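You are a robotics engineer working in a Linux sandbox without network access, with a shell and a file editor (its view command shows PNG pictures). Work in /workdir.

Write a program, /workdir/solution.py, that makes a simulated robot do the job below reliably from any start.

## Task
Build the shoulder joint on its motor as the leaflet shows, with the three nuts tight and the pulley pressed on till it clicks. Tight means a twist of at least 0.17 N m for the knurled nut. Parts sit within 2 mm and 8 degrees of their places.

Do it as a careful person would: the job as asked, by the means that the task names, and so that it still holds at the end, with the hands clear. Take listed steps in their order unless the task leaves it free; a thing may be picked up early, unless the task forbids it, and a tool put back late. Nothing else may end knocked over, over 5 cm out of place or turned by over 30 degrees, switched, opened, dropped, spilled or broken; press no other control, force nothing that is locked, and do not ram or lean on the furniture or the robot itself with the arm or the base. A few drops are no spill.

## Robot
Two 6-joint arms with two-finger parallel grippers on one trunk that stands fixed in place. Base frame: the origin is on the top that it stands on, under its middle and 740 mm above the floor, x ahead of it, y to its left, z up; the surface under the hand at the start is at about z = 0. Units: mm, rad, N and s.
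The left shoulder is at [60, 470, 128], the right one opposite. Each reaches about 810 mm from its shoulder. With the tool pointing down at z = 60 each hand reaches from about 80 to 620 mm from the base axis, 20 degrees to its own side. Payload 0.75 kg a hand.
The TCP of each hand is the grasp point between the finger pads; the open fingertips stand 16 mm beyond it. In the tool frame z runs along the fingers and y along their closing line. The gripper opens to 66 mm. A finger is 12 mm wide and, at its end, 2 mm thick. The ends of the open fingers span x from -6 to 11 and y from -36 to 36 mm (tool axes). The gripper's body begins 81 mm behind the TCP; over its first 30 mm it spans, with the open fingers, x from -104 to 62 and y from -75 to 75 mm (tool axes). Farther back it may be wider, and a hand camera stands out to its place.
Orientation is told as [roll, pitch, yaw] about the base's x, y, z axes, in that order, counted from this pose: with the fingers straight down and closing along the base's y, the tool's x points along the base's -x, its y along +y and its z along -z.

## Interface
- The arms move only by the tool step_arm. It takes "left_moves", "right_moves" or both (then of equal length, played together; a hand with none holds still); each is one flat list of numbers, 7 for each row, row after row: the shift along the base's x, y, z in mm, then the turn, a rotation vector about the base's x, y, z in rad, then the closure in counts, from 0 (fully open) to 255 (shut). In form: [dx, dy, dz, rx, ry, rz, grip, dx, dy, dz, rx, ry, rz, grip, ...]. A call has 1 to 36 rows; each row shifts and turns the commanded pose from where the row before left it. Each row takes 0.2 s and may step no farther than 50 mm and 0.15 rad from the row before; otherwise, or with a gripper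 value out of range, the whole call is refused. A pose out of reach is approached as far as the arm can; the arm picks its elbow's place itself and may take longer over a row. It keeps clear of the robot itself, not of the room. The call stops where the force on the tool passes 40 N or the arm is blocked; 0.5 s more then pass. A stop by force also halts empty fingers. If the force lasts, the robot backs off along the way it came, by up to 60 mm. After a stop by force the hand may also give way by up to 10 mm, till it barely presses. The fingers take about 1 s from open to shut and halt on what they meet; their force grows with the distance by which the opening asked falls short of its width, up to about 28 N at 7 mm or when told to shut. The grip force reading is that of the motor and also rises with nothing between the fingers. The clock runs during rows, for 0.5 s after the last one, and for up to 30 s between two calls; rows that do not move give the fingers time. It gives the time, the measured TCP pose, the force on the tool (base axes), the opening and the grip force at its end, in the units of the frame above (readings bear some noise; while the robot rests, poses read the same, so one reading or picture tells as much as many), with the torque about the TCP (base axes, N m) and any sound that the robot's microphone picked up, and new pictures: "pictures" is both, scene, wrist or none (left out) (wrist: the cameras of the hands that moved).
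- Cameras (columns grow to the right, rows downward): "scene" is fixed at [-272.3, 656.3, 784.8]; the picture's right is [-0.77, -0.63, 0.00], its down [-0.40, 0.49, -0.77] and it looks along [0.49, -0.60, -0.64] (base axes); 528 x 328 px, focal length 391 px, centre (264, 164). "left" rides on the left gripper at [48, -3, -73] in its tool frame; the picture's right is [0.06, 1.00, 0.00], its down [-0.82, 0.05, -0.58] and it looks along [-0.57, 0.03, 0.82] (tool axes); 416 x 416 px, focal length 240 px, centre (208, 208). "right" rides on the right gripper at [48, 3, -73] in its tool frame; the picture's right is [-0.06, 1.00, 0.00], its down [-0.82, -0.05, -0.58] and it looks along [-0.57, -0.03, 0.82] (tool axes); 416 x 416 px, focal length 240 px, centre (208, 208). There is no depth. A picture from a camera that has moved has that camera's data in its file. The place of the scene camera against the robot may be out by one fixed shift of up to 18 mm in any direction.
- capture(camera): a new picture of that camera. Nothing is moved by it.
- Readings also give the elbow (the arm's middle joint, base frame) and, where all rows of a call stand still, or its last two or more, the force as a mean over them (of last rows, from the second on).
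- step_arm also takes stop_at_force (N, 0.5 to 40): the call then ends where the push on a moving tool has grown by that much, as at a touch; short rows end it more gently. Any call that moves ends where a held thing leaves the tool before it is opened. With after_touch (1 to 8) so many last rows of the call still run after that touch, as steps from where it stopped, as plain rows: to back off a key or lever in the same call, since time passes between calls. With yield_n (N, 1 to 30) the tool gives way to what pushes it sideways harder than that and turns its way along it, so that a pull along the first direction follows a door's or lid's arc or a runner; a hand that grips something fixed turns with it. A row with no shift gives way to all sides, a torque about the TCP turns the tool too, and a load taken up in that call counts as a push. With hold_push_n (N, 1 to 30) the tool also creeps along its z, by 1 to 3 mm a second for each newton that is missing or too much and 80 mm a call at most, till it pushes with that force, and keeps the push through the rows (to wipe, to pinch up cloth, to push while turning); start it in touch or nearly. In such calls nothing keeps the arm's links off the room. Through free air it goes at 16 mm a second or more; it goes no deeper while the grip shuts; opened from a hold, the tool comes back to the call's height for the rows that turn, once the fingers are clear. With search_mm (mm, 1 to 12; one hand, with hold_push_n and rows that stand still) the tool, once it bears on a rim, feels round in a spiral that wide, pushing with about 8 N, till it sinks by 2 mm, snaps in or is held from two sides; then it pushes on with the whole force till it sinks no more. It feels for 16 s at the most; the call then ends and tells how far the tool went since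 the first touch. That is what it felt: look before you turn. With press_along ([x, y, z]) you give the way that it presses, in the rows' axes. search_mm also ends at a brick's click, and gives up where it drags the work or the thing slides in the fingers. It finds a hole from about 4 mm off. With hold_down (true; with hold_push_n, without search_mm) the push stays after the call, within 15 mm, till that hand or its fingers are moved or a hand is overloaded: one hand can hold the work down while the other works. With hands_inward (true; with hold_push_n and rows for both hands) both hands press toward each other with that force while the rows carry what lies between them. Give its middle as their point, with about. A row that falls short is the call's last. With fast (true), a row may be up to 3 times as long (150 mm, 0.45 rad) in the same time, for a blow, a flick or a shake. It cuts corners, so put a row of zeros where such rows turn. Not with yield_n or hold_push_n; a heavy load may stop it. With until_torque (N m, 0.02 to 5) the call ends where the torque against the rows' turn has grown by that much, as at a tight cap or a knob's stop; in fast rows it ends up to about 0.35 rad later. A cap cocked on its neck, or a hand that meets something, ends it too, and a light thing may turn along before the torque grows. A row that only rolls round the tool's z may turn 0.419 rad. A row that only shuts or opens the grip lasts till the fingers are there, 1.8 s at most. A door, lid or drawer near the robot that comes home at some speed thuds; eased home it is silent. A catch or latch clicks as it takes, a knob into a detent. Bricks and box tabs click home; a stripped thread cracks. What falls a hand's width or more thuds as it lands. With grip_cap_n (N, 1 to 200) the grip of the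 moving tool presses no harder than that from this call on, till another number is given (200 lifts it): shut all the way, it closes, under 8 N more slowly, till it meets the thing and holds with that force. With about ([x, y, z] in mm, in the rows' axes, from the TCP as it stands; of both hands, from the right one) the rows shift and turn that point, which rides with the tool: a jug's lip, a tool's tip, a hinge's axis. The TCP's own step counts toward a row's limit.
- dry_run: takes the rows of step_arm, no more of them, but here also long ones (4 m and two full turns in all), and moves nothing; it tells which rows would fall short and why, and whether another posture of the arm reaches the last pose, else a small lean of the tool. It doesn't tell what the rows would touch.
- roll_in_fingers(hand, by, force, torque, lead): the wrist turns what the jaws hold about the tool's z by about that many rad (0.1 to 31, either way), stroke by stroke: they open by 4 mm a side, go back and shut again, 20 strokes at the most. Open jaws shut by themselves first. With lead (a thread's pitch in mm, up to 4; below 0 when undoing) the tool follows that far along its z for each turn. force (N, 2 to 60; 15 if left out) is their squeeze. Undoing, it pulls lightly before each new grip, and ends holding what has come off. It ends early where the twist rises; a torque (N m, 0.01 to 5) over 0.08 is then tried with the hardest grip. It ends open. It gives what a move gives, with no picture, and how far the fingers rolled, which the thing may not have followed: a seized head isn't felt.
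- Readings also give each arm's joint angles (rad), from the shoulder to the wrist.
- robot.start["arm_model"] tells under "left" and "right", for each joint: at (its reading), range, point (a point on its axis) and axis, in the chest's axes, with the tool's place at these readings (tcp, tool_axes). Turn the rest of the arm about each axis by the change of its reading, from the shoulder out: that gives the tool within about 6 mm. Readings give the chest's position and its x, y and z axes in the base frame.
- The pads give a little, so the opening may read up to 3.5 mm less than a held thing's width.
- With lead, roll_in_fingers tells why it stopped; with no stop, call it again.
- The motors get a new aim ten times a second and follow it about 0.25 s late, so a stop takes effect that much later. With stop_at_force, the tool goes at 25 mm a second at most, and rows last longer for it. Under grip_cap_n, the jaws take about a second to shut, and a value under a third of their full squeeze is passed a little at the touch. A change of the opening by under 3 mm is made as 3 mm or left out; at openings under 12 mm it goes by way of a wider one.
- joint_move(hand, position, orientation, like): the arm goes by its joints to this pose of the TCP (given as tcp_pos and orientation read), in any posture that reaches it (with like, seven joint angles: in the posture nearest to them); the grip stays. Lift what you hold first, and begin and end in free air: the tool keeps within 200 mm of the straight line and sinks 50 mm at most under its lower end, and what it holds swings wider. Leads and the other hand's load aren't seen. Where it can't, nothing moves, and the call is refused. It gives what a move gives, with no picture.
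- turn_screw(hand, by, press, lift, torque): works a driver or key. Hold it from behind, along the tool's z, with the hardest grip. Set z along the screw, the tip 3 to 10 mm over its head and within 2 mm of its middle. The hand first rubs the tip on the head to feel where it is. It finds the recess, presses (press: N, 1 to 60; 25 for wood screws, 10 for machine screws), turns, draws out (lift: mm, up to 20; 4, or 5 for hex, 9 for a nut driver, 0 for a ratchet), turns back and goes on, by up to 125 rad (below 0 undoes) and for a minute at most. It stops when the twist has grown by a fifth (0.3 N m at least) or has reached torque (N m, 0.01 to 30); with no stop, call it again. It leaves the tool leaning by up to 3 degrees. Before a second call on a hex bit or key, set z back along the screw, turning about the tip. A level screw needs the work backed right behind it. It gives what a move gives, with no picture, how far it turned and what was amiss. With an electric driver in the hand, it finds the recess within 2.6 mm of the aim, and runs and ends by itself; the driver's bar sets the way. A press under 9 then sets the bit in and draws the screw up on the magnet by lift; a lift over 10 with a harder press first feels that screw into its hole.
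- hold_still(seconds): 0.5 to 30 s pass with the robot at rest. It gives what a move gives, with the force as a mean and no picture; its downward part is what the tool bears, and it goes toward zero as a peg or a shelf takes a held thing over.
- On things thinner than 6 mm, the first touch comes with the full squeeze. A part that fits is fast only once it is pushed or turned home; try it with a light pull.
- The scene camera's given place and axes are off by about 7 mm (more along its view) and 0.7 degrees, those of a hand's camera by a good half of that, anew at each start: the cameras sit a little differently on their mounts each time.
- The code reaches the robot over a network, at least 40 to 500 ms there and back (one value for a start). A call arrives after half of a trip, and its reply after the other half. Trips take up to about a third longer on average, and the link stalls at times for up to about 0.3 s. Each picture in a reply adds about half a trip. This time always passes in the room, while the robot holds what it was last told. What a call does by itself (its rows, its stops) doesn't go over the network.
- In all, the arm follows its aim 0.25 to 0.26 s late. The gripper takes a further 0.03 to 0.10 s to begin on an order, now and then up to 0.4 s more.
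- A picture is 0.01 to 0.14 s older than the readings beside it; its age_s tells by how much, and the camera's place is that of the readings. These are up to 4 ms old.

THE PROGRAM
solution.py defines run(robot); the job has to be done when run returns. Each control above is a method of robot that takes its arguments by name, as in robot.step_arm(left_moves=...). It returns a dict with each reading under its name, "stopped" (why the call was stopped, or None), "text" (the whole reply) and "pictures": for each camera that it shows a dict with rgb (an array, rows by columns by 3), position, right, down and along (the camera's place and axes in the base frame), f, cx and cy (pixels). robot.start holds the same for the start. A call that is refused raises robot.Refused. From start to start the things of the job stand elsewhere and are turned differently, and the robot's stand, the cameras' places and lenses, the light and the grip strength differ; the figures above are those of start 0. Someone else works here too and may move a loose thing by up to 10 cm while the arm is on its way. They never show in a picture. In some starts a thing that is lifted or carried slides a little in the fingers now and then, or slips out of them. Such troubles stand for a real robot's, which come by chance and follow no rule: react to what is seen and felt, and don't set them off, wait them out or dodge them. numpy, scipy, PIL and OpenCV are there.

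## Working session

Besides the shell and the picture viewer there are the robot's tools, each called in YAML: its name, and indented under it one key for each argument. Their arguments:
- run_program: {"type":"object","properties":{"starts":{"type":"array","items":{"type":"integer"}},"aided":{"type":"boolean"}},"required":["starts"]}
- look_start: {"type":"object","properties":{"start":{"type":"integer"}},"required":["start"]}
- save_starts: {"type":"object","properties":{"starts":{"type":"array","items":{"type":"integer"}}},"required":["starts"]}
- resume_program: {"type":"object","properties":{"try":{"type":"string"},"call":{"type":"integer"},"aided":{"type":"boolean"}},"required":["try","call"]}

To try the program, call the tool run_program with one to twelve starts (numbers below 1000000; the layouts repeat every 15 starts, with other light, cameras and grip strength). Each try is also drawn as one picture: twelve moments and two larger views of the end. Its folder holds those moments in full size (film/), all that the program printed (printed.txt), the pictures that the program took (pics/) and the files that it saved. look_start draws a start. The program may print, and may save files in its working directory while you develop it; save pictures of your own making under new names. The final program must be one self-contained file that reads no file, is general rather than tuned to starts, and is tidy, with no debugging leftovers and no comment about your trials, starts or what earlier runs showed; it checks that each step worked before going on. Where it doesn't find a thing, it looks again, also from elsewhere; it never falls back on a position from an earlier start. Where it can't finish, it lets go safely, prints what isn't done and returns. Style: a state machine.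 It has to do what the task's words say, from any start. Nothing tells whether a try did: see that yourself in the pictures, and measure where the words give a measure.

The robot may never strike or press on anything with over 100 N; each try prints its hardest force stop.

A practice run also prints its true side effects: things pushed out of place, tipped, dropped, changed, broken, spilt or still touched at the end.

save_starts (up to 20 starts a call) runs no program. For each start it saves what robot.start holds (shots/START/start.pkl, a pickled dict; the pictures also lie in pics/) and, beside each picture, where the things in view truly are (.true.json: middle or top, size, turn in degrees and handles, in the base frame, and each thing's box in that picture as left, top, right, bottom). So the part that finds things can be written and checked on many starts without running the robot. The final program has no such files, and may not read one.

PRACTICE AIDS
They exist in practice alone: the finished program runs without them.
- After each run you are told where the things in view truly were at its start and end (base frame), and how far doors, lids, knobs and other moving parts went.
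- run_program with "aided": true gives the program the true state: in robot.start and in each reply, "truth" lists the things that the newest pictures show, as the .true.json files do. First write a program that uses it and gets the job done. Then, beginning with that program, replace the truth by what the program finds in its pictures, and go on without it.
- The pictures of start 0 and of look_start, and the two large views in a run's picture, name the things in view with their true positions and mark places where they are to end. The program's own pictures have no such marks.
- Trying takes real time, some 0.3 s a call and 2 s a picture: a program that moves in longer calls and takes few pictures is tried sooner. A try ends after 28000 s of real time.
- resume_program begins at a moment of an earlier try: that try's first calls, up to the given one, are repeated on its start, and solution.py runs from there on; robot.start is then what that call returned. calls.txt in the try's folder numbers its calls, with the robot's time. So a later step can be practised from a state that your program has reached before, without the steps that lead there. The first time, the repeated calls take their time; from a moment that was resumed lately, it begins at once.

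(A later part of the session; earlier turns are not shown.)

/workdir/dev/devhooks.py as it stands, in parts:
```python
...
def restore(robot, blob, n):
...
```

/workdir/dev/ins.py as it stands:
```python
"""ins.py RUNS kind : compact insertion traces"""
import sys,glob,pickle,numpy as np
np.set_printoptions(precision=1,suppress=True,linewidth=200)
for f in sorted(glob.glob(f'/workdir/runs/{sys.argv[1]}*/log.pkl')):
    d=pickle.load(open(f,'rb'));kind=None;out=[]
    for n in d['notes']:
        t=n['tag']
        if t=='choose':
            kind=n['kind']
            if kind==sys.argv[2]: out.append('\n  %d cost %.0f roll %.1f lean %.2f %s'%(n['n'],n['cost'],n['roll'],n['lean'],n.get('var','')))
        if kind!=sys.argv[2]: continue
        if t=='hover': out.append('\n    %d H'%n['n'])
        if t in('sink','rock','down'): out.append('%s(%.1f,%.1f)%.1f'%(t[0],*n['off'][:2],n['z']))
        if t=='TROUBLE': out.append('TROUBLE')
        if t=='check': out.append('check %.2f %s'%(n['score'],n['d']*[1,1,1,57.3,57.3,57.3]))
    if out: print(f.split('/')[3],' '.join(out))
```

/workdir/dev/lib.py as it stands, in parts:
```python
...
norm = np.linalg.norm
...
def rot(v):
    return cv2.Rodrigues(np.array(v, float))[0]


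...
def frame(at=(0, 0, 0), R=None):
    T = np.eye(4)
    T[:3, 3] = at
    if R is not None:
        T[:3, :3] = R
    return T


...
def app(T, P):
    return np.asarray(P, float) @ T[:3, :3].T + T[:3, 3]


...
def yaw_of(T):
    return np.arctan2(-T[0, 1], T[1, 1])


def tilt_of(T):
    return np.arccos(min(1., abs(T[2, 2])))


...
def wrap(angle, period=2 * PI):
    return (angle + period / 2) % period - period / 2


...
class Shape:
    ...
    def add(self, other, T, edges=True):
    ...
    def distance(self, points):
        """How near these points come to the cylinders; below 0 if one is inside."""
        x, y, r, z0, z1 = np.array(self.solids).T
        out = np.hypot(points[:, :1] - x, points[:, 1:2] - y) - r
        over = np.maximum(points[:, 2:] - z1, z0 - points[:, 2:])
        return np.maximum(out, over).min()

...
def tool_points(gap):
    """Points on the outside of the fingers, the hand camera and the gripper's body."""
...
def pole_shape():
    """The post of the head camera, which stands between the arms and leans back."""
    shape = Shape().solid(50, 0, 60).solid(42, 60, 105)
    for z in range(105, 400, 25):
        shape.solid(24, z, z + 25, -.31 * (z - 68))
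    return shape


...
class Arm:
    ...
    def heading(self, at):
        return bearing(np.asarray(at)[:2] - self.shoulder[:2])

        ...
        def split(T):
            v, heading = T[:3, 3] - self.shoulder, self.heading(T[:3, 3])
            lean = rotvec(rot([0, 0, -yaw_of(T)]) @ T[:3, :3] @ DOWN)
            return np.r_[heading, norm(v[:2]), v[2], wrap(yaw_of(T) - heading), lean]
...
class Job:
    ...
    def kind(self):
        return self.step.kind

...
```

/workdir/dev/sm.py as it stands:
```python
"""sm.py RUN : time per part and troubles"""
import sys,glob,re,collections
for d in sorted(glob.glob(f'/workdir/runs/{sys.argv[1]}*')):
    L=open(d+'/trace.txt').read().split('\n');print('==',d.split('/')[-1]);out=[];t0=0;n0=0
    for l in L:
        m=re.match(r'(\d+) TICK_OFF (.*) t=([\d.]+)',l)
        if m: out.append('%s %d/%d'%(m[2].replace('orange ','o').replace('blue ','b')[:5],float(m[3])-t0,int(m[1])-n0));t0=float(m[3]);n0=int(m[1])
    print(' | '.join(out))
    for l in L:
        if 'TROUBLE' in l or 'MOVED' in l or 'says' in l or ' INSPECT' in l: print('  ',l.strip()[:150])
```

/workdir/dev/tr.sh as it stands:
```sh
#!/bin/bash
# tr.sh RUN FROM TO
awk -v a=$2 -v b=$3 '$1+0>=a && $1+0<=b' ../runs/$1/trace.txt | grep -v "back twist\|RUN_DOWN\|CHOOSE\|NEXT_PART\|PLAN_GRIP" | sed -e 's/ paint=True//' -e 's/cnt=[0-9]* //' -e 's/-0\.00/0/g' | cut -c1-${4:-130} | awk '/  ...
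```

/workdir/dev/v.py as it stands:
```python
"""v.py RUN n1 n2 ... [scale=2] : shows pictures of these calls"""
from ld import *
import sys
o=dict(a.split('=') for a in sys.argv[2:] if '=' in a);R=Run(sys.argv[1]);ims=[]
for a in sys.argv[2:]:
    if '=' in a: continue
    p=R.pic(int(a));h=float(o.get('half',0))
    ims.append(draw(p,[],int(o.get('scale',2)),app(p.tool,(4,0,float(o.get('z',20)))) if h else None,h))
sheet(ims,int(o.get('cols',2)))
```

```bash
cd /workdir/dev; python3 sm.py 027 | cut -c1-330 | grep -v "cannot be reached" | head -90; python3 ins.py 027 "orange disc" | cut -c1-400
```

```text
== 027_start17
ocam 100/34 | rolle 34/15 | rolle 32/14 | rolle 39/19 | rolle 34/15 | rolle 35/17 | rolle 34/18 | odisc 143/40 | washe 35/13 | bcam 32/15 | bdisc 43/15 | hub 43/20 | sleev 54/30 | sleev 80/30 | sleev 42/19 | cover 35/16 | nut 172/78 | nut 152/69
   150 TROUBLE why=the orange disc is not where it was seen
   267 TROUBLE why=the sleeve is not where it was seen
   369 MOTOR MOVED
   424 MOTOR MOVED
   490 MOTOR MOVED
== 027_start18
ocam 104/38 | rolle 33/16 | rolle 47/20 | rolle 35/15 | rolle 32/16 | rolle 39/17 | rolle 43/17 | odisc 112/34 | washe 32/14 | bcam 33/16 | bdisc 39/14 | hub 47/19 | sleev 50/26 | sleev 38/19 | sleev 48/25 | cover 37/16 | nut 151/64 | nut 181/84
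   433 MOTOR MOVED
== 027_start19
ocam 101/35 | rolle 29/12 | rolle 41/20 | rolle 31/14 | rolle 32/14 | rolle 37/19 | rolle 34/17
== 027_start23
ocam 99/34 | rolle 34/16 | rolle 29/13 | rolle 29/12 | rolle 31/13 | rolle 29/12 | rolle 30/13
   148 TROUBLE why=the orange disc does not go on
   169 TROUBLE why=the orange disc does not go on
   196 TROUBLE why=the orange disc does not go on
   215 TROUBLE why=the orange disc does not go on
   234 TROUBLE why=the orange disc does not go on
   250 TROUBLE why=the orange disc does not go on
   273 TROUBLE why=the orange disc does not go on
== 027_start24
ocam 105/39 | rolle 34/15 | rolle 37/16 | rolle 30/13 | rolle 42/19 | rolle 39/17 | rolle 29/12 | odisc 117/37 | washe 42/17 | bcam 34/15 | bdisc 39/13 | hub 48/22 | sleev 44/23 | sleev 43/24 | sleev 48/26 | cover 70/25 | nut 180/86 | nut 161/73 | nut 145/59 | pulle 47/22
   214 dry_run says: right hand would fall short: row 10, 11 (row 10: the arm would meet the robot's body; short by 18.0 mm and 0.0 rad; no clear posture
   311 TROUBLE why=the cover is not where it was seen
   386 MOTOR MOVED
   551 MOTOR MOVED
   572 step_arm says: heard: snap
== 027_start26
ocam 138/44 | rolle 44/52 | rolle 43/50 | rolle 39/50 | rolle 33/45 | rolle 49/54
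   20 TROUBLE why=the orange cam is not where it was seen
   47 step_arm says: stopped in row 7 (left hand): the arm was blocked (arm near the robot's body); the commanded pose is now the measured one
   47 TROUBLE why=the left arm stopped short (stopped in row 7 (left hand): the arm was blocked (arm near the robot's body); the commanded pose is now th
   50 dry_run says: left hand would fall short: row 7, 8, 9 (row 7: the arm would meet the robot's body; short by 3.0 mm and 0.0 rad; no clear posture re
   51 dry_run says: left hand would fall short: row 5, 6 (row 5: the arm would meet the robot's body; short by 17.0 mm and 0.017 rad; no clear posture re
   52 dry_run says: left hand would fall short: row 6, 7 (row 6: the arm would meet the robot's body; short by 4.0 mm and 0.0 rad; no clear posture reach
   53 dry_run says: left hand would fall short: row 8, 9, 10 (row 8: the arm would meet the robot's body; short by 10.0 mm and 0.0 rad; no clear posture 
   54 dry_run says: left hand would fall short: row 7, 8, 9 (row 7: the arm would meet the robot's body; short by 15.0 mm and 0.017 rad; no clear posture
   55 dry_run says: left hand would fall short: row 8, 9, 10, 11 (row 8: the arm would meet the robot's body; short by 6.0 mm and 0.0 rad; no clear postu
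   56 dry_run says: left hand would fall short: row 8, 9, 10 (row 8: the arm would meet the robot's body; short by 18.0 mm and 0.017 rad; no clear postur
   57 dry_run says: left hand would fall short: row 9, 10, 11, 12 (row 9: the arm would meet the robot's body; short by 10.0 mm and 0.0 rad; no clear pos
   58 dry_run says: left hand would fall short: row 7, 8, 9, 10 (row 7: the arm would meet the robot's body; short by 7.0 mm and 0.0 rad; no clear postur
   59 dry_run says: left hand would fall short: row 7, 8, 9 (row 7: the arm would meet the robot's body; short by 13.0 mm and 0.0 rad; no clear posture r
   60 dry_run says: left hand would fall short: row 8, 9, 10, 11 (row 8: the arm would meet the robot's body; short by 15.0 mm and 0.0 rad; no clear post
   61 dry_run says: left hand would fall short: row 7, 8, 9 (row 7: the arm would meet the robot's body; short by 14.0 mm and 0.0 rad; no clear posture r
   62 dry_run says: left hand would fall short: row 6, 7, 8 (row 6: the arm would meet the robot's body; short by 16.0 mm and 0.0 rad; no clear posture r
   63 dry_run says: left hand would fall short: row 8, 9, 10 (row 8: the arm would meet the robot's body; short by 11.0 mm and 0.0 rad; no clear posture 
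   64 dry_run says: left hand would fall short: row 7, 8, 9 (row 7: the arm would meet the robot's body; short by 16.0 mm and 0.0 rad; no clear posture r
   65 dry_run says: left hand would fall short: row 8, 9, 10 (row 8: the arm would meet the robot's body; short by 8.0 mm and 0.0 rad; no clear posture r
   66 dry_run says: left hand would fall short: row 7, 8, 9 (row 7: the arm would meet the robot's body; short by 18.0 mm and 0.0 rad; no clear posture r
   67 dry_run says: left hand would fall short: row 9, 10, 11 (row 9: the arm would meet the robot's body; short by 11.0 mm and 0.0 rad; no clear posture
   68 dry_run says: left hand would fall short: row 8, 9, 10 (row 8: the arm would meet the robot's body; short by 18.0 mm and 0.0 rad; no clear posture 
   69 dry_run says: left hand would fall short: row 9, 10, 11 (row 9: the arm would meet the robot's body; short by 14.0 mm and 0.0 rad; no clear posture
   70 dry_run says: left hand would fall short: row 8, 9, 10 (row 8: the arm would meet the robot's body; short by 16.0 mm and 0.0 rad; no clear posture 
   71 dry_run says: left hand would fall short: row 10, 11, 12 (row 10: the arm would meet the robot's body; short by 14.0 mm and 0.0 rad; no clear postu
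   72 dry_run says: left hand would fall short: row 9, 10, 11 (row 9: the arm would meet the robot's body; short by 17.0 mm and 0.0 rad; no clear posture
   73 dry_run says: left hand would fall short: row 8, 9 (row 8: the arm would meet the robot's body; short by 34.0 mm and 0.017 rad; no clear posture re
   74 dry_run says: left hand would fall short: row 9, 10, 11 (row 9: the arm would meet the robot's body; short by 18.0 mm and 0.0 rad; no clear posture
   75 dry_run says: left hand would fall short: row 9, 10 (row 9: the arm would meet the robot's body; short by 30.0 mm and 0.017 rad; no clear posture r
   76 dry_run says: left hand would fall short: row 10, 11, 12 (row 10: the arm would meet the robot's body; short by 19.0 mm and 0.017 rad; no clear pos
   77 dry_run says: left hand would fall short: row 9, 10 (row 9: the arm would meet the robot's body; short by 28.0 mm and 0.017 rad; no clear posture r
   78 dry_run says: left hand would fall short: row 9, 10 (row 9: the arm would meet the robot's body; short by 34.0 mm and 0.017 rad; no clear posture r
   79 dry_run says: left hand would fall short: row 10, 11 (row 10: the arm would meet the robot's body; short by 27.0 mm and 0.017 rad; no clear posture
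   99 step_arm says: left hand out of reach, approached as far as the arm can: row 6 (row 6: the arm would meet the robot's body; short by 6.0 mm and 0.0
   99 TROUBLE why=the left arm stopped short (out of reach)
   102 dry_run says: left hand would fall short: row 7, 8, 9 (row 7: the arm would meet the robot's body; short by 4.0 mm and 0.0 rad; no clear posture r
   103 dry_run says: left hand would fall short: row 5, 6 (row 5: the arm would meet the robot's body; short by 17.0 mm and 0.017 rad; no clear posture r
   104 dry_run says: left hand would fall short: row 6, 7 (row 6: the arm would meet the robot's body; short by 5.0 mm and 0.0 rad; no clear posture reac
   105 dry_run says: left hand would fall short: row 8, 9, 10 (row 8: the arm would meet the robot's body; short by 11.0 mm and 0.0 rad; no clear posture
   106 dry_run says: left hand would fall short: row 7, 8, 9 (row 7: the arm would meet the robot's body; short by 16.0 mm and 0.017 rad; no clear postur
   107 dry_run says: left hand would fall short: row 8, 9, 10, 11 (row 8: the arm would meet the robot's body; short by 6.0 mm and 0.0 rad; no clear post
   108 dry_run says: left hand would fall short: row 7, 8, 9, 10 (row 7: the arm would meet the robot's body; short by 3.0 mm and 0.0 rad; no clear postu
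   109 dry_run says: left hand would fall short: row 9, 10, 11, 12 (row 9: the arm would meet the robot's body; short by 12.0 mm and 0.0 rad; no clear po
   110 dry_run says: left hand would fall short: row 7, 8, 9, 10 (row 7: the arm would meet the robot's body; short by 10.0 mm and 0.0 rad; no clear post
   111 dry_run says: left hand would fall short: row 7, 8, 9 (row 7: the arm would meet the robot's body; short by 14.0 mm and 0.0 rad; no clear posture 
   112 dry_run says: left hand would fall short: row 8, 9, 10, 11 (row 8: the arm would meet the robot's body; short by 16.0 mm and 0.0 rad; no clear pos
   113 dry_run says: left hand would fall short: row 7, 8, 9 (row 7: the arm would meet the robot's body; short by 15.0 mm and 0.0 rad; no clear posture 
   114 dry_run says: left hand would fall short: row 6, 7, 8 (row 6: the arm would meet the robot's body; short by 18.0 mm and 0.0 rad; no clear posture 
   115 dry_run says: left hand would fall short: row 8, 9, 10 (row 8: the arm would meet the robot's body; short by 11.0 mm and 0.0 rad; no clear posture
   116 dry_run says: left hand would fall short: row 7, 8, 9 (row 7: the arm would meet the robot's body; short by 18.0 mm and 0.0 rad; no clear posture 
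   117 dry_run says: left hand would fall short: row 8, 9, 10 (row 8: the arm would meet the robot's body; short by 12.0 mm and 0.0 rad; no clear posture
   118 dry_run says: left hand would fall short: row 7, 8, 9 (row 7: the arm would meet the robot's body; short by 19.0 mm and 0.017 rad; no clear postur
   119 dry_run says: left hand would fall short: row 9, 10, 11 (row 9: the arm would meet the robot's body; short by 12.0 mm and 0.0 rad; no clear postur
   120 dry_run says: left hand would fall short: row 8, 9, 10 (row 8: the arm would meet the robot's body; short by 19.0 mm and 0.017 rad; no clear postu
   121 dry_run says: left hand would fall short: row 9, 10, 11 (row 9: the arm would meet the robot's body; short by 16.0 mm and 0.0 rad; no clear postur
   122 dry_run says: left hand would fall short: row 8, 9, 10 (row 8: the arm would meet the robot's body; short by 18.0 mm and 0.0 rad; no clear posture
   123 dry_run says: left hand would fall short: row 10, 11, 12 (row 10: the arm would meet the robot's body; short by 14.0 mm and 0.0 rad; no clear post
   124 dry_run says: left hand would fall short: row 9, 10, 11 (row 9: the arm would meet the robot's body; short by 18.0 mm and 0.0 rad; no clear postur
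   125 dry_run says: left hand would fall short: row 8, 9 (row 8: the arm would meet the robot's body; short by 36.0 mm and 0.017 rad; no clear posture r
   126 dry_run says: left hand would fall short: row 9, 10, 11 (row 9: the arm would meet the robot's body; short by 19.0 mm and 0.0 rad; no clear postur
027_start17 
  149 cost 144 roll 0.5 lean 0.00  TROUBLE 
  158 cost 144 roll -0.0 lean 0.00  
    165 H s(-0.3,-1.2)21.4 r(-0.1,-0.4)18.2 r(-0.5,-0.0)14.9 d(-0.1,-0.6)9.5 r(0.6,0.6)6.9 r(-0.3,0.2)4.3 check 0.91 [ 0.1 -0.3 -1.   0.2 -0.1  0.7]
027_start18 
  156 cost 142 roll 0.0 lean 0.00  
    163 H s(0.5,-0.1)23.1 s(-0.1,0.1)22.9 r(1.1,-0.1)21.0 r(-1.2,-0.1)18.2 r(-1.9,0.3)18.2 r(-0.2,0.2)14.5 d(-0.2,-0.2)10.1 r(0.1,0.6)7.7 r(-0.2,0.9)4.8 check 0.91 [-0.3  0.2 -0.7 -0.1 -0.1 -1.2]
027_start23 
  129 cost 182 roll -2.2 lean 0.00  
    137 H s(-0.9,1.2)24.5 s(-1.0,0.2)22.8 r(0.2,1.5)21.3 r(0.1,1.5)21.3 r(0.3,1.1)21.4 r(-0.0,1.1)21.4 r(-0.6,1.7)21.5 r(-0.3,1.5)21.6 r(-0.3,1.4)21.8 r(-0.5,1.0)21.9 r(-0.1,1.3)22.1 TROUBLE 
    152 H s(-0.6,0.9)23.0 r(0.5,0.3)20.8 r(0.4,0.8)20.8 r(-0.1,1.1)21.0 r(-0.7,0.9)21.0 r(-0.9,1.4)21.3 r(-0.5,-0.7)18.5 r(0.2,0.3)12.9 r(-0.1,0.7)10.0 r(0.0,-0.9)9.0 r(-0.3,-0.1)8.9 r(-0.2,0.0)8.7 r(-0.2,-0.1)8.8 r(-0.2,-0.1)8.6 r(-0.1,-0.0)8.6 r(-0.2,-0.0)8.4 r(-0.1,0.0)8.5 TROUBLE 
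    176 H s(-0.9,0.9)23.4 s(-1.3,1.0)23.2 r(0.8,2.0)21.0 r(-0.3,1.6)21.1 r(-0.9,1.2)21.2 r(-1.4,1.5)21.3 r(-0.4,0.6)21.2 r(-1.5,1.4)21.4 r(-1.0,-0.1)18.8 r(-0.4,0.4)14.5 d(-0.6,-0.0)11.3 r(0.4,0.8)9.3 r(-0.0,-0.2)8.1 r(0.2,-0.2)8.2 r(0.1,-0.2)8.0 r(0.0,-0.2)8.1 r(0.1,-0.2)8.0 r(0.2,-0.3)8.2 r(0.2,-0.3)8.0 r(0.1,-0.2)8.2 TROUBLE 
    202 H s(-0.0,0.6)22.1 r(-0.6,0.5)20.2 r(-1.3,0.2)16.4 d(0.2,-0.4)10.1 r(0.3,-0.5)8.7 r(0.3,-0.3)8.2 r(0.2,-0.4)8.2 r(0.4,-0.4)8.0 r(0.3,-0.5)8.1 r(0.2,-0.5)7.9 r(0.5,-0.6)8.1 r(0.4,-0.6)8.0 r(0.3,-0.5)8.0 TROUBLE 
    220 H s(-0.9,1.1)23.8 s(-0.9,0.6)22.5 r(-0.8,0.4)19.7 r(-0.6,-0.5)15.7 d(-1.2,-0.5)11.0 r(-0.5,-0.3)8.7 r(-0.3,-0.4)8.5 r(-0.0,-0.3)8.3 r(-0.2,-0.1)8.1 r(-0.1,-0.2)8.1 r(-0.3,0.2)8.2 r(-0.2,0.0)8.3 r(-0.2,0.1)8.2 r(-0.1,0.0)8.3 TROUBLE 
    237 H s(0.3,-0.0)20.7 r(-1.2,-0.5)18.6 r(-0.3,-0.2)13.0 d(0.1,-0.6)10.7 r(0.0,0.5)8.6 r(0.2,0.3)8.2 r(0.1,0.3)8.1 r(-0.1,0.5)8.0 r(0.1,0.5)8.2 r(0.1,0.6)8.2 r(0.3,0.5)8.3 r(0.2,0.5)8.3 r(0.2,0.6)8.3 TROUBLE 
    258 H s(-0.9,0.6)23.1 s(-0.7,0.5)22.8 r(0.9,0.3)20.8 r(-0.3,-1.0)18.2 r(-0.2,-0.2)13.7 d(0.2,-0.5)10.5 r(-0.2,-0.1)8.4 r(0.0,0.2)8.3 r(0.1,0.2)8.2 r(0.0,0.4)8.0 r(0.1,0.3)8.0 r(0.1,0.4)7.9 r(0.2,0.3)7.9 r(0.2,0.5)7.8 r(0.2,0.4)7.8 TROUBLE
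027_start24 
  148 cost 184 roll 2.3 lean 0.00  
    162 H s(-0.4,0.5)22.6 r(-0.2,0.6)18.9 r(-0.1,0.1)14.2 d(0.4,-0.1)8.6 r(0.6,0.4)5.5 check 0.92 [-0.2  0.1 -0.5 -0.1 -0.1 -1.6]
```

```bash
cd /workdir/dev; ./tr.sh 027_start23 125 152 150; ./tr.sh 027_start23 196 222 150; grep -c . ../runs/027_start23/trace.txt; python3 v.py 027_start23 131 135 198 199 217 218 scale=2 half=150 cols=3 z=30 2>&1 | tail -1
```

```text
  128 stock items=[('orange disc', 39, -117, 0.91), ('blue disc', 98, -250, 0.91), ('cover', 241, -100, 0.88), ('pulley', 281, -281, 0.87), ('hub', 17
  129 choose kind=orange disc cost=181.63 at=[39.83 -117.54 -0.56] roll=-2.19 lean=0.00
129 APPROACH orange disc t=340.6
  130 refit score=0.92 d=[0.05 0.68 0.24 0.03 -0.01 0.12] z=-0.32
130 TAKE orange disc t=348.9
  131 refit score=0.90 d=[-0.02 0.26 0.10 0 -0.01 -0.01] z=-0.22
  131 take off=[0.30 0.32 -0.12]
  132 held score=0.80 d=[-0.28 0.52 0.53 -0.16 -0.33 -0.90] gap=55.90
132 CARRY orange disc t=354.1
  133 held score=0.78 d=[-0.01 0.14 0.04 0.16 0.09 -0.19] gap=55.90
  133 motor score=0.74 d=[0.10 -0.09 0.09 0.12 -0.02 0.04]
133 ALIGN orange disc t=360.3
  134 held score=0.83 d=[-0.02 0.06 0.12 0.16 -0.07 0.12] gap=55.90
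  134 motor score=0.70 d=[-0.08 -0.15 -0.14 0.12 -0.02 0.00]
  137 hover off=[-0.06 -0.46 3.50]
137 INSERT orange disc t=365.0
  138 sink off=[-0.85 1.24 2.18] z=24.48 Fz=2.40
  139 sink off=[-1.05 0.17 0.49] z=22.79 Fz=1.90
  140 rock off=[0.18 1.49 4.46] z=21.26 Fz=2.60
  141 rock off=[0.08 1.47 4.48] z=21.28 Fz=4.00
  142 rock off=[0.26 1.10 4.60] z=21.40 Fz=4.70
  143 rock off=[-0.01 1.10 4.61] z=21.41 Fz=4.70
  144 rock off=[-0.56 1.66 4.65] z=21.45 Fz=8.50
  145 rock off=[-0.26 1.48 4.77] z=21.57 Fz=4.10
  146 rock off=[-0.30 1.36 5.02] z=21.82 Fz=3.70
  147 rock off=[-0.52 0.99 5.06] z=21.86 Fz=7.20
  148 rock off=[-0.11 1.26 5.27] z=22.07 Fz=2.60
  148 TROUBLE why=the orange disc does not go on
148 RECOVER orange disc t=398.1
149 RESUME orange disc t=400.1
149 CARRY orange disc t=400.1
  150 held score=0.78 d=[0.02 -0.11 -0.09 -0.40 0.04 -0.15] gap=55.90
  150 motor score=0.73 d=[0.10 -0.31 0.04 -0.03 -0.01 0.01]
150 ALIGN orange disc t=401.7
  151 held score=0.83 d=[-0.01 0.04 0.06 0.04 -0.05 0] gap=55.90
  151 motor score=0.73 d=[-0.27 0.00 -0.17 0.05 0.02 0.07]
  152 hover off=[-0.11 -0.40 2.50]
152 INSERT orange disc t=404.6
  196 rock off=[0.11 -0.21 1.86] z=8.16 Fz=4.50
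  196 TROUBLE why=the orange disc does not go on
196 RECOVER orange disc t=530.8
197 RESUME orange disc t=532.8
197 CARRY orange disc t=532.8
  198 held score=0.79 d=[0.01 -0.10 -0.06 -0.53 0.09 -0.17] gap=55.90
  198 motor score=0.74 d=[-0.13 -0.16 -0.10 0.07 0.08 0.05]
198 ALIGN orange disc t=534.1
  199 held score=0.82 d=[-0.01 0.04 0.07 0.05 -0.08 0.08] gap=55.90
  199 motor score=0.70 d=[-0.26 -0.28 0.11 0.13 0 0.00]
  202 hover off=[0.22 0.68 3.46]
202 INSERT orange disc t=538.8
  203 sink off=[-0.04 0.58 -0.15] z=22.15 Fz=0.80
  204 rock off=[-0.63 0.49 3.38] z=20.18 Fz=2.10
  205 rock off=[-1.34 0.22 -0.44] z=16.36 Fz=1.00
  206 down off=[0.24 -0.37 3.78] z=10.08 Fz=-0.70
  207 rock off=[0.34 -0.50 2.41] z=8.71 Fz=0.00
  208 rock off=[0.27 -0.26 1.89] z=8.19 Fz=5.00
  209 rock off=[0.25 -0.36 1.89] z=8.19 Fz=4.10
  210 rock off=[0.44 -0.40 1.69] z=7.99 Fz=4.80
  211 rock off=[0.34 -0.51 1.79] z=8.09 Fz=4.20
  212 rock off=[0.15 -0.45 1.58] z=7.88 Fz=9.70
  213 rock off=[0.48 -0.57 1.79] z=8.09 Fz=5.00
  214 rock off=[0.38 -0.59 1.66] z=7.96 Fz=4.10
  215 rock off=[0.33 -0.52 1.67] z=7.97 Fz=8.80
  215 TROUBLE why=the orange disc does not go on
215 RECOVER orange disc t=578.7
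216 RESUME orange disc t=580.6
216 CARRY orange disc t=580.6
  217 held score=0.78 d=[0.01 -0.07 -0.08 -0.31 0.09 -0.10] gap=55.90
  217 motor score=0.74 d=[-0.03 -0.28 -0.25 0.03 0.07 0.00]
217 ALIGN orange disc t=582.0
  218 held score=0.82 d=[-0.01 0.09 0.16 0.23 -0.06 0.04] gap=55.90
  218 motor score=0.69 d=[-0.10 0.11 0.01 0.12 0.01 0.01]
  220 hover off=[-0.07 -0.23 3.12]
220 INSERT orange disc t=585.9
  221 sink off=[-0.91 1.07 1.51] z=23.81 Fz=2.90
  222 sink off=[-0.90 0.62 0.21] z=22.51 Fz=2.40
396
IndexError: list index out of range
```

```bash
cd /workdir/dev; ls ../runs/027_start23/film; python3 v.py 027_start23 131 134 199 218 scale=2 half=170 cols=2 z=30 2>&1 | tail -1
```

```text
00_0s.png
01_28s.png
02_74s.png
03_99s.png
04_129s.png
05_169s.png
06_243s.png
07_303s.png
08_381s.png
09_471s.png
10_648s.png
11_745s.png
```

View /workdir/tmp/m.png

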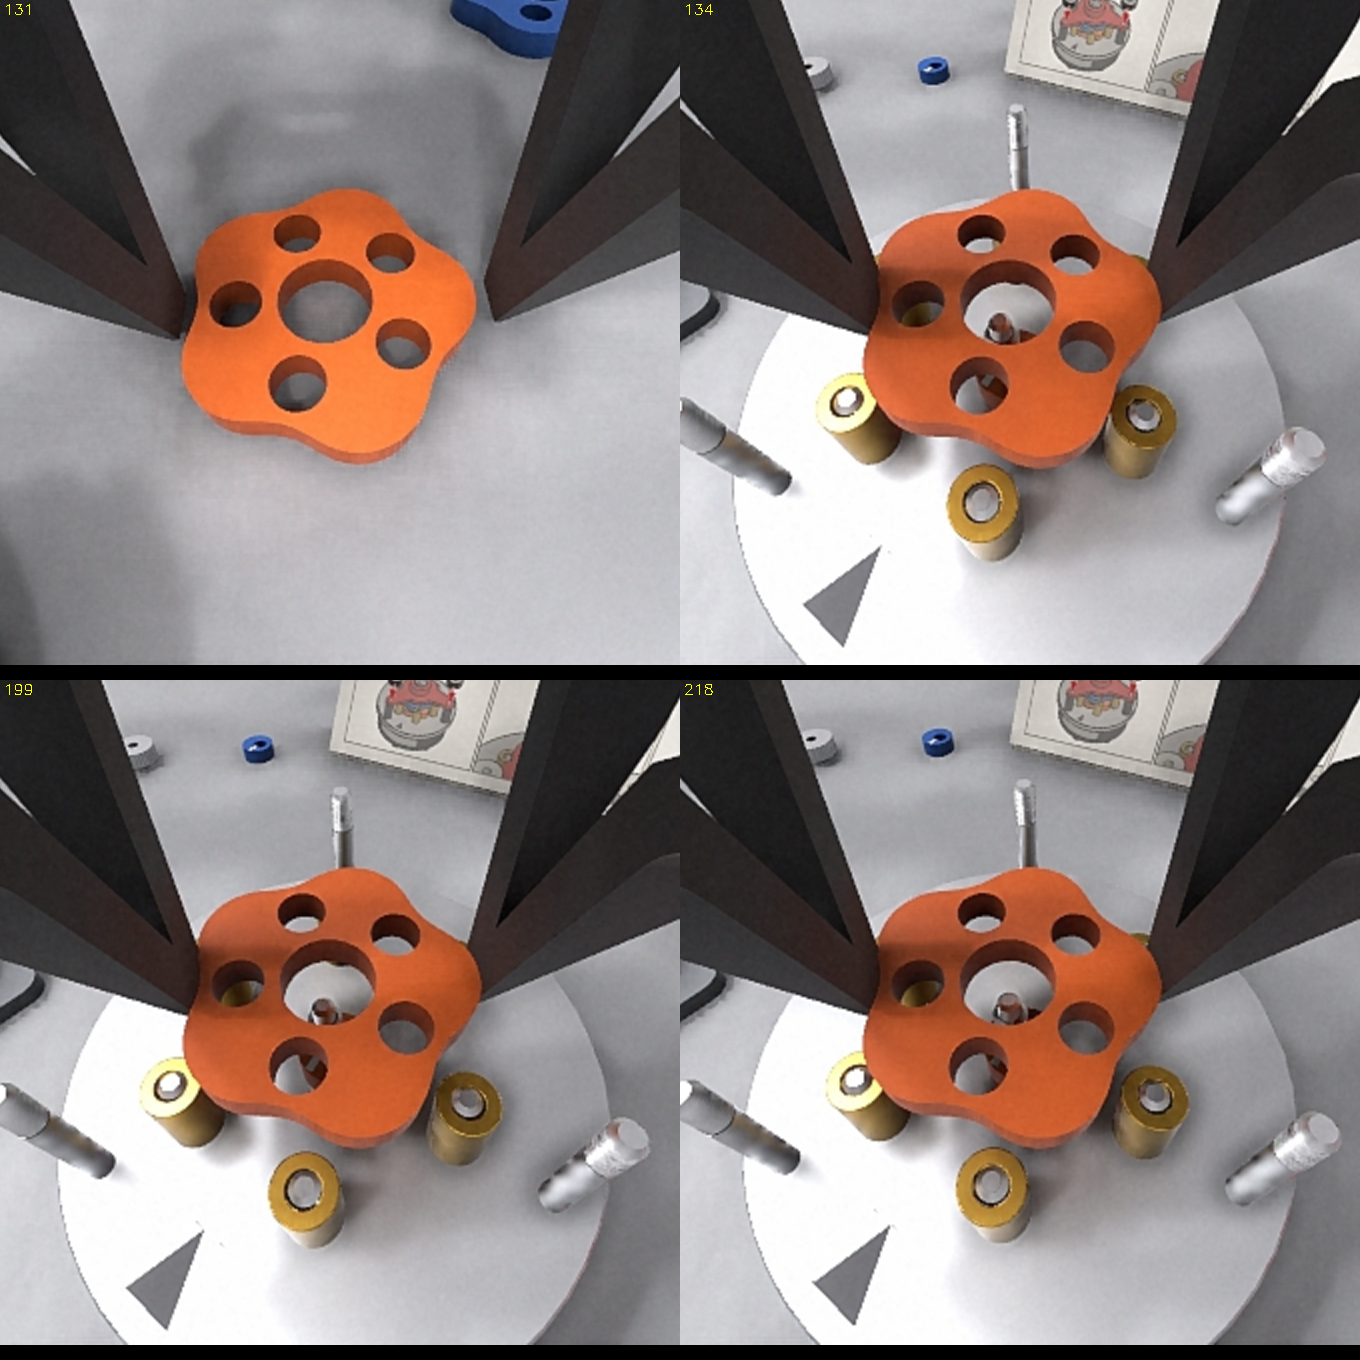

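View /workdir/runs/027_start23/film.png

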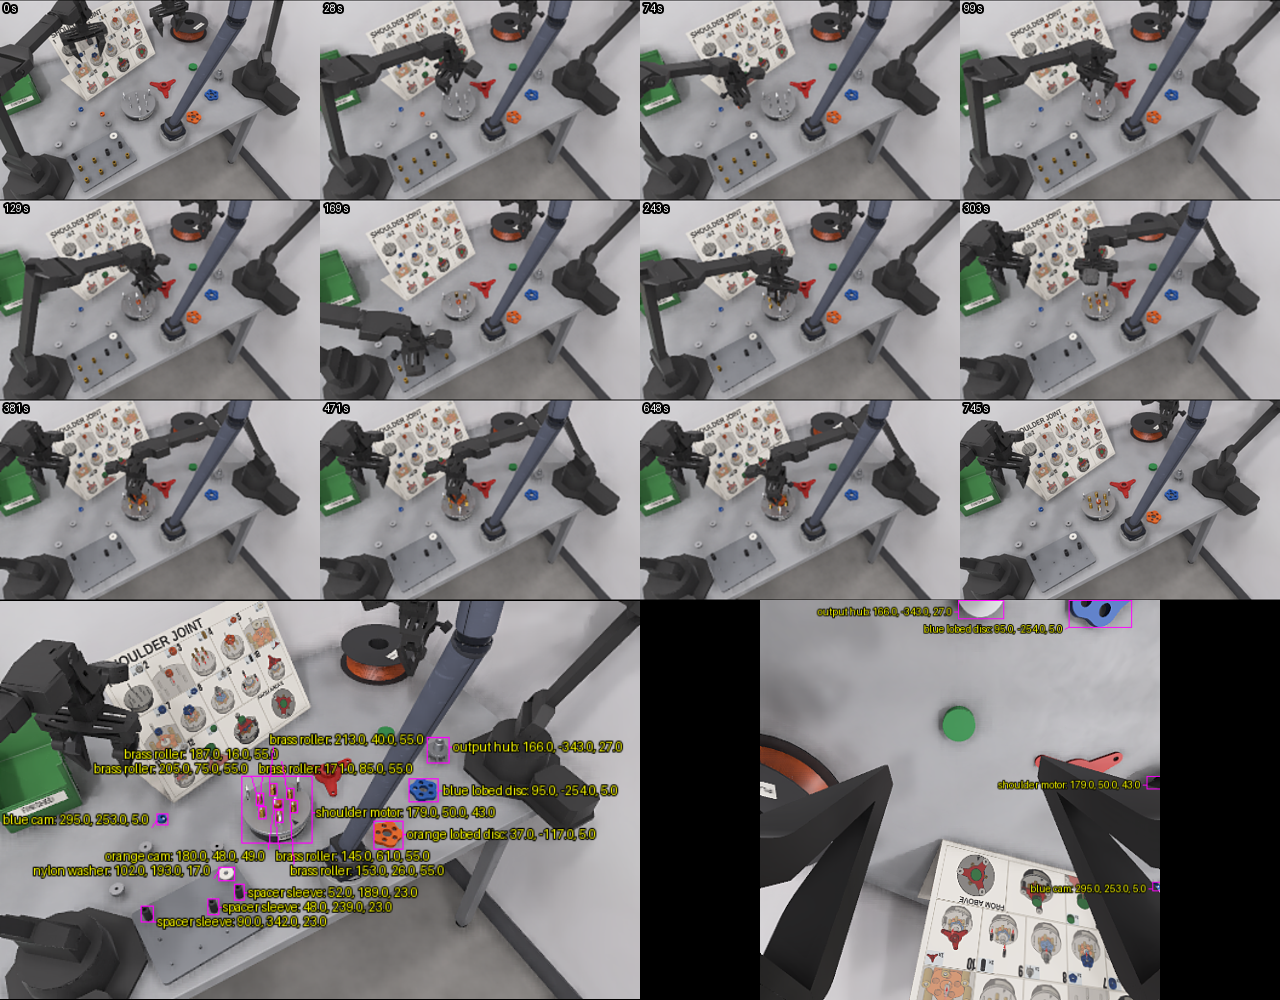

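```bash
cd /workdir/dev; cat > dr.py <<'E'
import sys,glob,pickle,zlib,base64,re
exec(open('lib.py').read()); exec(open('devhooks.py').read())
class R: start={};Refused=Exception
def load(run,n,state):
    D=pickle.load(open(sorted(glob.glob(f'/workdir/runs/{run}*'))[0]+'/log.pkl','rb'))
    job,_=restore(R,base64.b64encode(zlib.compress(D['states'][n,state])),0);return job,D
if __name__=='__main__':
  rows=[]
  for d in sorted(glob.glob('/workdir/runs/02[47]*')):
    D=pickle.load(open(d+'/log.pkl','rb'));log={l['n']:l for l in D['log']};keys=list(D['states'])
    for a,b in zip(keys,keys[1:]):
        if a[1]=='plan_grip':
            job,_=restore(R,base64.b64encode(zlib.compress(D['states'][a])),0);arm=job.arm
            for n in range(a[0]+1,b[0]+1):
                m=np.reshape(log[n]['args'][arm.hand+'_moves'],(-1,7));T=arm.aim
                for r in m: T=frame(T[:3,3]+r[:3],rot(r[3:6])@T[:3,:3])
                t=log[n]['reply']['text'];s=re.search(r'short by ([\d.]+)',t)
                P=app(T,tool_points(30));dist=norm((T[:3,3]-arm.shoulder)[:2])
                room=norm((P-arm.shoulder)[:,:2],axis=1).min();pole=pole_shape().distance(P)
                if dist<170 or s: rows.append((d.split('/')[-1],job.kind.name,round(dist),round(wrap(yaw_of(T)-arm.heading(T[:3,3])),2),round(tilt_of(T),2),round(room),round(pole),s and float(s[1]),re.search(r'short: row [\d, ]+',t)[0][7:] if s else '',len(m)))
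  seen=set()
  for r in sorted(rows,key=lambda r:r[5]):
    if r[1:6] not in seen: print(*r)
    seen.add(r[1:6])
E
python3 dr.py | awk 'NR%2==0 || /None/' | head -70
```

```text
027_start26 roller 126 2.81 0.09 11 235 28.0 row 10, 11  11
027_start26 roller 126 2.63 0.09 24 233 29.0 row 9, 10  10
027_start26 roller 127 2.46 0.09 31 230 30.0 row 9, 10  10
027_start26 roller 128 2.46 0.09 31 230 29.0 row 9, 10  10
027_start26 roller 127 -2.21 0.09 33 213 32.0 row 9, 10  10
027_start26 roller 127 2.27 0.09 34 222 36.0 row 8, 9  9
027_start26 roller 128 -1.85 0.09 34 212 18.0 row 9, 10, 11  11
027_start26 roller 128 2.1 0.09 35 214 14.0 row 10, 11, 12  12
027_start26 roller 128 2.09 0.09 35 215 14.0 row 10, 11, 12  12
027_start26 roller 129 2.1 0.09 35 214 13.0 row 10, 11, 12  12
027_start26 roller 127 -2.03 0.09 36 211 19.0 row 10, 11, 12  12
027_start26 roller 129 -1.15 0.09 37 209 19.0 row 7, 8, 9  9
027_start26 roller 132 1.24 0.09 38 209 14.0 row 7, 8, 9  9
027_start26 roller 130 -0.98 0.09 38 208 18.0 row 7, 8, 9  9
027_start26 roller 131 1.23 0.09 38 210 30.0 row 7, 8, 9  9
027_start26 roller 131 -1.15 0.09 38 208 18.0 row 7, 8, 9  9
027_start26 roller 131 -0.97 0.09 39 207 16.0 row 7, 8, 9  9
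027_start26 roller 127 -1.67 0.09 39 217 18.0 row 9, 10, 11  11
027_start26 roller 131 -0.98 0.09 39 207 16.0 row 7, 8, 9  9
027_start26 roller 131 1.4 0.09 40 214 11.0 row 8, 9, 10  10
027_start26 roller 130 1.4 0.09 40 215 11.0 row 8, 9, 10  10
027_start26 roller 129 -1.32 0.09 41 209 18.0 row 8, 9, 10  10
027_start26 roller 129 -1.49 0.09 42 214 16.0 row 8, 9, 10  10
027_start26 roller 128 -1.5 0.09 42 215 27.0 row 10, 11, 12  12
027_start26 roller 131 1.07 0.09 43 207 14.0 row 7, 8, 9  9
027_start26 roller 129 1.74 0.09 43 210 12.0 row 9, 10, 11  11
027_start26 roller 129 1.75 0.09 43 210 28.0 row 7, 8, 9  9
027_start26 roller 129 -1.5 0.09 43 214 16.0 row 8, 9, 10  10
027_start26 roller 132 1.07 0.09 44 207 13.0 row 7, 8, 9  9
027_start26 roller 130 1.75 0.09 44 210 11.0 row 9, 10, 11  11
027_start26 roller 133 1.07 0.09 44 206 13.0 row 7, 8, 9  9
027_start26 roller 130 1.58 0.09 44 213 27.0 row 9, 10, 11, 12  12
027_start26 roller 131 -0.8 0.09 47 194 25.0 row 8, 9, 10  10
027_start26 roller 132 -0.81 0.09 48 194 16.0 row 6, 7, 8  8
027_start26 roller 133 0.9 0.09 53 208 10.0 row 9, 10, 11, 12  12
027_start26 roller 131 -0.64 0.09 54 181 16.0 row 8, 9, 10, 11  11
027_start26 roller 132 0.72 0.09 58 202 6.0 row 8, 9, 10, 11  11
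027_start26 roller 133 0.72 0.09 58 202 29.0 row 9, 10, 11, 12  12
027_start26 roller 132 -0.47 0.09 59 171 7.0 row 7, 8, 9, 10  10
027_start26 roller 133 0.72 0.09 59 201 4.0 row 8, 9, 10, 11  11
027_start26 roller 133 0.56 0.09 60 186 10.0 row 8, 9, 10  10
027_start26 roller 133 0.55 0.09 60 187 11.0 row 8, 9, 10  10
027_start26 roller 133 0.38 0.09 61 175 17.0 row 5, 6  6
027_start26 roller 133 0.38 0.09 62 175 10.0 row 8, 9  9
027_start26 roller 132 -0.13 0.09 63 172 16.0 row 7, 8, 9  10
027_start26 roller 133 -0.13 0.09 64 171 15.0 row 7, 8, 9  10
027_start26 roller 133 0.22 0.09 66 169 3.0 row 7, 8, 9  10
027_start26 roller 133 0.21 0.09 66 169 None  9
027_start26 roller 134 0.2 0.09 66 169 None  12
027_start26 roller 135 0.21 0.09 67 168 None  9
027_start26 roller 134 0.04 0.09 67 169 3.0 row 6, 7  9
027_start26 roller 141 0.33 0.09 71 222 16.0 row 11, 12  12
027_start26 roller 141 -0.01 0.09 74 199 None  12
027_start26 roller 141 0.16 0.09 75 214 7.0 row 12  12
024_start10 roller 146 -0.08 0.03 82 166 None  8
027_start23 roller 147 -0.03 0.03 82 154 None  12
024_start8 roller 147 -0.01 0.03 83 154 None  9
027_start17 nut 148 0.05 0.01 86 294 None  10
024_start1 roller 153 -0.08 0.03 90 146 None  8
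024_start12 roller 154 -0.01 0.02 91 144 None  8
024_start5 hub 160 -0.18 0.03 97 299 None  12
027_start24 pulley 157 -0.02 0.06 99 241 None  9
024_start13 roller 163 -0.09 0.01 101 136 None  9
027_start19 roller 164 0.01 0.02 103 132 None  12
027_start23 roller 168 -0.06 0.03 103 159 None  9
024_start14 hub 167 -0.19 0.19 116 111 None  10
```

```bash
cd /workdir/dev; ./tr.sh 027_start26 14 49 170 | head -60;  ./tr.sh 027_start17 147 160 170; ./tr.sh 027_start17 264 278 170;  ./tr.sh 027_start24 308 322 170
```

```text
  17 stock items=[('washer', 177, 206, 0.94), ('orange cam', 276, 180, 0.91), ('orange disc', 94, -85, 0.89), ('blue cam', 353, 163, 0.87), ('nut', 295, 299, 0.86), ('rol
  18 choose kind=orange cam cost=26.61 at=[276.04 180.22 -0.10] roll=0.11 lean=0.00
18 APPROACH orange cam t=60.0
  19 refit score=0.88 d=[0.35 -2.77 -0.45 0.00 0 -1.34] z=-0.54
19 TAKE orange cam t=67.2
  20 refit score=0.05 d=[3.97 1.72 0.60 0 0.00 0.15] z=0.06 paint=False
  20 TROUBLE why=the orange cam is not where it was seen
20 RECOVER orange cam t=70.3
21 RESUME orange cam t=72.4
21 SURVEY orange cam t=72.4
  27 stock items=[('washer', 177, 206, 0.92), ('orange disc', 94, -84, 0.88), ('blue cam', 353, 163, 0.87), ('roller', 67, 346, 0.87), ('roller', 71, 296, 0.86), ('nut', 
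  28 choose kind=orange cam cost=51.25 at=[304.19 94.43 -0.09] roll=-1.78 lean=0.00
28 APPROACH orange cam t=100.4
  29 refit score=0.82 d=[1.18 -0.61 -0.26 0.01 -0.01 -3.65] z=-0.35
29 TAKE orange cam t=110.4
  30 refit score=0.69 d=[0.24 0.08 0.17 0.01 0 -0.96] z=-0.18
  30 take off=[0.06 0.30 0.87]
  31 held score=0.76 d=[0.04 -0.12 0.22 -0.66 0.38 -0.04] gap=17.60
31 CARRY orange cam t=115.9
  32 held score=0.76 d=[0.05 -0.12 -0.32 -0.47 0.18 -0.29] gap=17.60
  32 motor score=0.81 d=[0.20 0.35 0.16 -0.01 0.09 0.00]
32 ALIGN orange cam t=119.6
  33 held score=0.72 d=[-0.01 0.01 0.01 0.14 0.06 -0.03] gap=17.60
  33 motor score=0.80 d=[0.19 0.24 0.08 -0.08 0.13 -0.08]
  34 hover off=[0.56 0.10 3.02]
34 INSERT orange cam t=122.2
  35 sink off=[1.01 -0.08 1.14] z=24.44 Fz=1.40
  36 sink off=[-0.49 0.24 -1.35] z=21.95 Fz=-0.30
  37 sink off=[0.48 -0.13 1.75] z=20.05 Fz=6.10
  38 sink off=[0.39 -0.03 -0.48] z=17.82 Fz=3.80
  39 down off=[-0.01 -0.19 8.75] z=9.75 Fz=-1.30
  40 down off=[-0.11 -0.10 4.18] z=5.18 Fz=2.50
  41 sink off=[0.29 -0.55 1.68] z=2.68 Fz=4.70
  42 sink off=[0.30 -0.23 0.24] z=1.24 Fz=2.90
  43 seated off=[0.22 -0.27 -0.15] Fz=4.90
43 RELEASE orange cam t=134.1
44 CHECK orange cam t=138.0
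  44 check score=0.80 d=[0.24 -0.01 -0.32 0.05 0.02 0] | score=0.85 d=[0.27 0.31 0.33 -0.02 0.03 -0.03]
44 TICK_OFF orange cam t=138.0
  45 choose kind=roller cost=0.03 at=[67.40 346.44 7.94] roll=-0.06 lean=0.00
45 APPROACH roller t=138.0
  46 refit score=0.78 d=[-1.19 -0.51 -0.19 0.00 -0.03 0.00] z=7.75
46 TAKE roller t=143.7
    47 step_arm says: stopped in row 7 (left hand): the arm was blocked (arm near the robot's body); the commanded pose is now the measured one
  47 TROUBLE why=the left arm stopped short (stopped in row 7 (left hand): the arm was blocked (arm near the robot's body); the commanded pose is now the measured one)
47 RECOVER roller t=146.2
49 RESUME roller t=149.1
  148 stock items=[('blue disc', 112, -290, 0.88), ('orange disc', 103, -198, 0.86), ('pulley', 245, -319, 0.84), ('cover', 232, -176, 0.83), ('hub', 10, -253, 0.81)]
  149 choose kind=orange disc cost=143.94 at=[103.36 -198.98 -0.31] roll=0.48 lean=0.00
149 APPROACH orange disc t=374.5
  150 refit score=0.05 d=[-4.70 -6.84 0.49 0.00 0.00 -1.76] z=0.18 paint=False
  150 TROUBLE why=the orange disc is not where it was seen
150 RECOVER orange disc t=382.0
151 RESUME orange disc t=384.2
151 SURVEY orange disc t=384.2
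  157 stock items=[('blue disc', 112, -290, 0.88), ('pulley', 246, -318, 0.86), ('orange disc', 117, -131, 0.86), ('cover', 232, -175, 0.83), ('hub', 10, -253, 0.82)]
  158 choose kind=orange disc cost=143.87 at=[117.78 -131.17 -0.45] roll=-0.01 lean=0.00
158 APPROACH orange disc t=413.4
  159 refit score=0.92 d=[-1.12 -0.19 -0.02 -0.02 -0.03 0.30] z=-0.46
159 TAKE orange disc t=420.4
  160 refit score=0.92 d=[-0.25 0.16 0.25 -0.05 0 0.08] z=-0.22
  264 sink off=[1.43 0.66 0.17] z=6.17 Fz=3.00
264 RELEASE sleeve t=658.5
265 CHECK sleeve t=662.7
  265 check score=0.80 d=[0.26 0.34 0.06 0.07 -0.16 0.00] | score=0.66 d=[-0.91 0.21 -0.15 -0.06 -0.28 -0.20]
265 TICK_OFF sleeve t=662.7
  266 choose kind=sleeve cost=0.37 at=[135.44 127.07 7.86] roll=-0.04 lean=0.00
266 APPROACH sleeve t=662.7
  267 refit score=0.23 d=[-5.50 0.63 0.08 0.00 0.02 0] z=7.94
  267 TROUBLE why=the sleeve is not where it was seen
267 RECOVER sleeve t=667.3
268 RESUME sleeve t=669.5
268 SURVEY sleeve t=669.5
  274 stock items=[('sleeve', 133, 137, 0.92), ('nut', 346, 296, 0.9), ('sleeve', 178, 288, 0.89), ('nut', 247, 219, 0.86), ('nut', 179, 386, 0.86)]
  275 choose kind=sleeve cost=0.37 at=[133.58 137.74 7.87] roll=-0.04 lean=0.00
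275 APPROACH sleeve t=696.6
  276 refit score=0.77 d=[1.78 1.27 0.02 0.03 -0.01 0] z=7.89
276 TAKE sleeve t=703.4
  277 refit score=0.72 d=[0.16 -0.22 -0.03 0.01 -0.03 0] z=7.86
  277 take off=[0.76 -0.19 0.18]
  278 held score=0.83 d=[1.05 0.05 0.21 -0.27 -0.13 0.00] gap=12.60
278 CARRY sleeve t=709.4
308 CHECK sleeve t=739.8
  308 check score=0.82 d=[0.15 -0.19 0.22 -0.09 0 0.00] | score=0.59 d=[-0.19 0.33 -0.99 0.12 -0.31 0.09]
308 TICK_OFF sleeve t=739.8
  310 choose kind=cover cost=0.09 at=[220.42 -188.03 -0.37] roll=0.14 lean=0.00
310 APPROACH cover t=744.5
  311 refit score=0.04 d=[5.17 -6.53 0.48 0.00 -0.04 -0.94] z=0.11 paint=False
  311 TROUBLE why=the cover is not where it was seen
311 RECOVER cover t=748.6
312 RESUME cover t=750.9
312 SURVEY cover t=750.9
  318 stock items=[('cover', 270, -242, 0.88), ('pulley', 155, -354, 0.77)]
  319 choose kind=cover cost=0.38 at=[270.54 -242.62 0.34] roll=0.17 lean=0.00
319 APPROACH cover t=777.9
  320 refit score=0.81 d=[-0.10 -0.58 0.12 0.04 0.04 -0.23] z=0.46
320 TAKE cover t=783.5
  321 refit score=0.75 d=[-0.36 -0.39 -0.23 0.01 -0.03 -0.04] z=0.23
  322 take off=[0.05 -0.38 -0.41]
```

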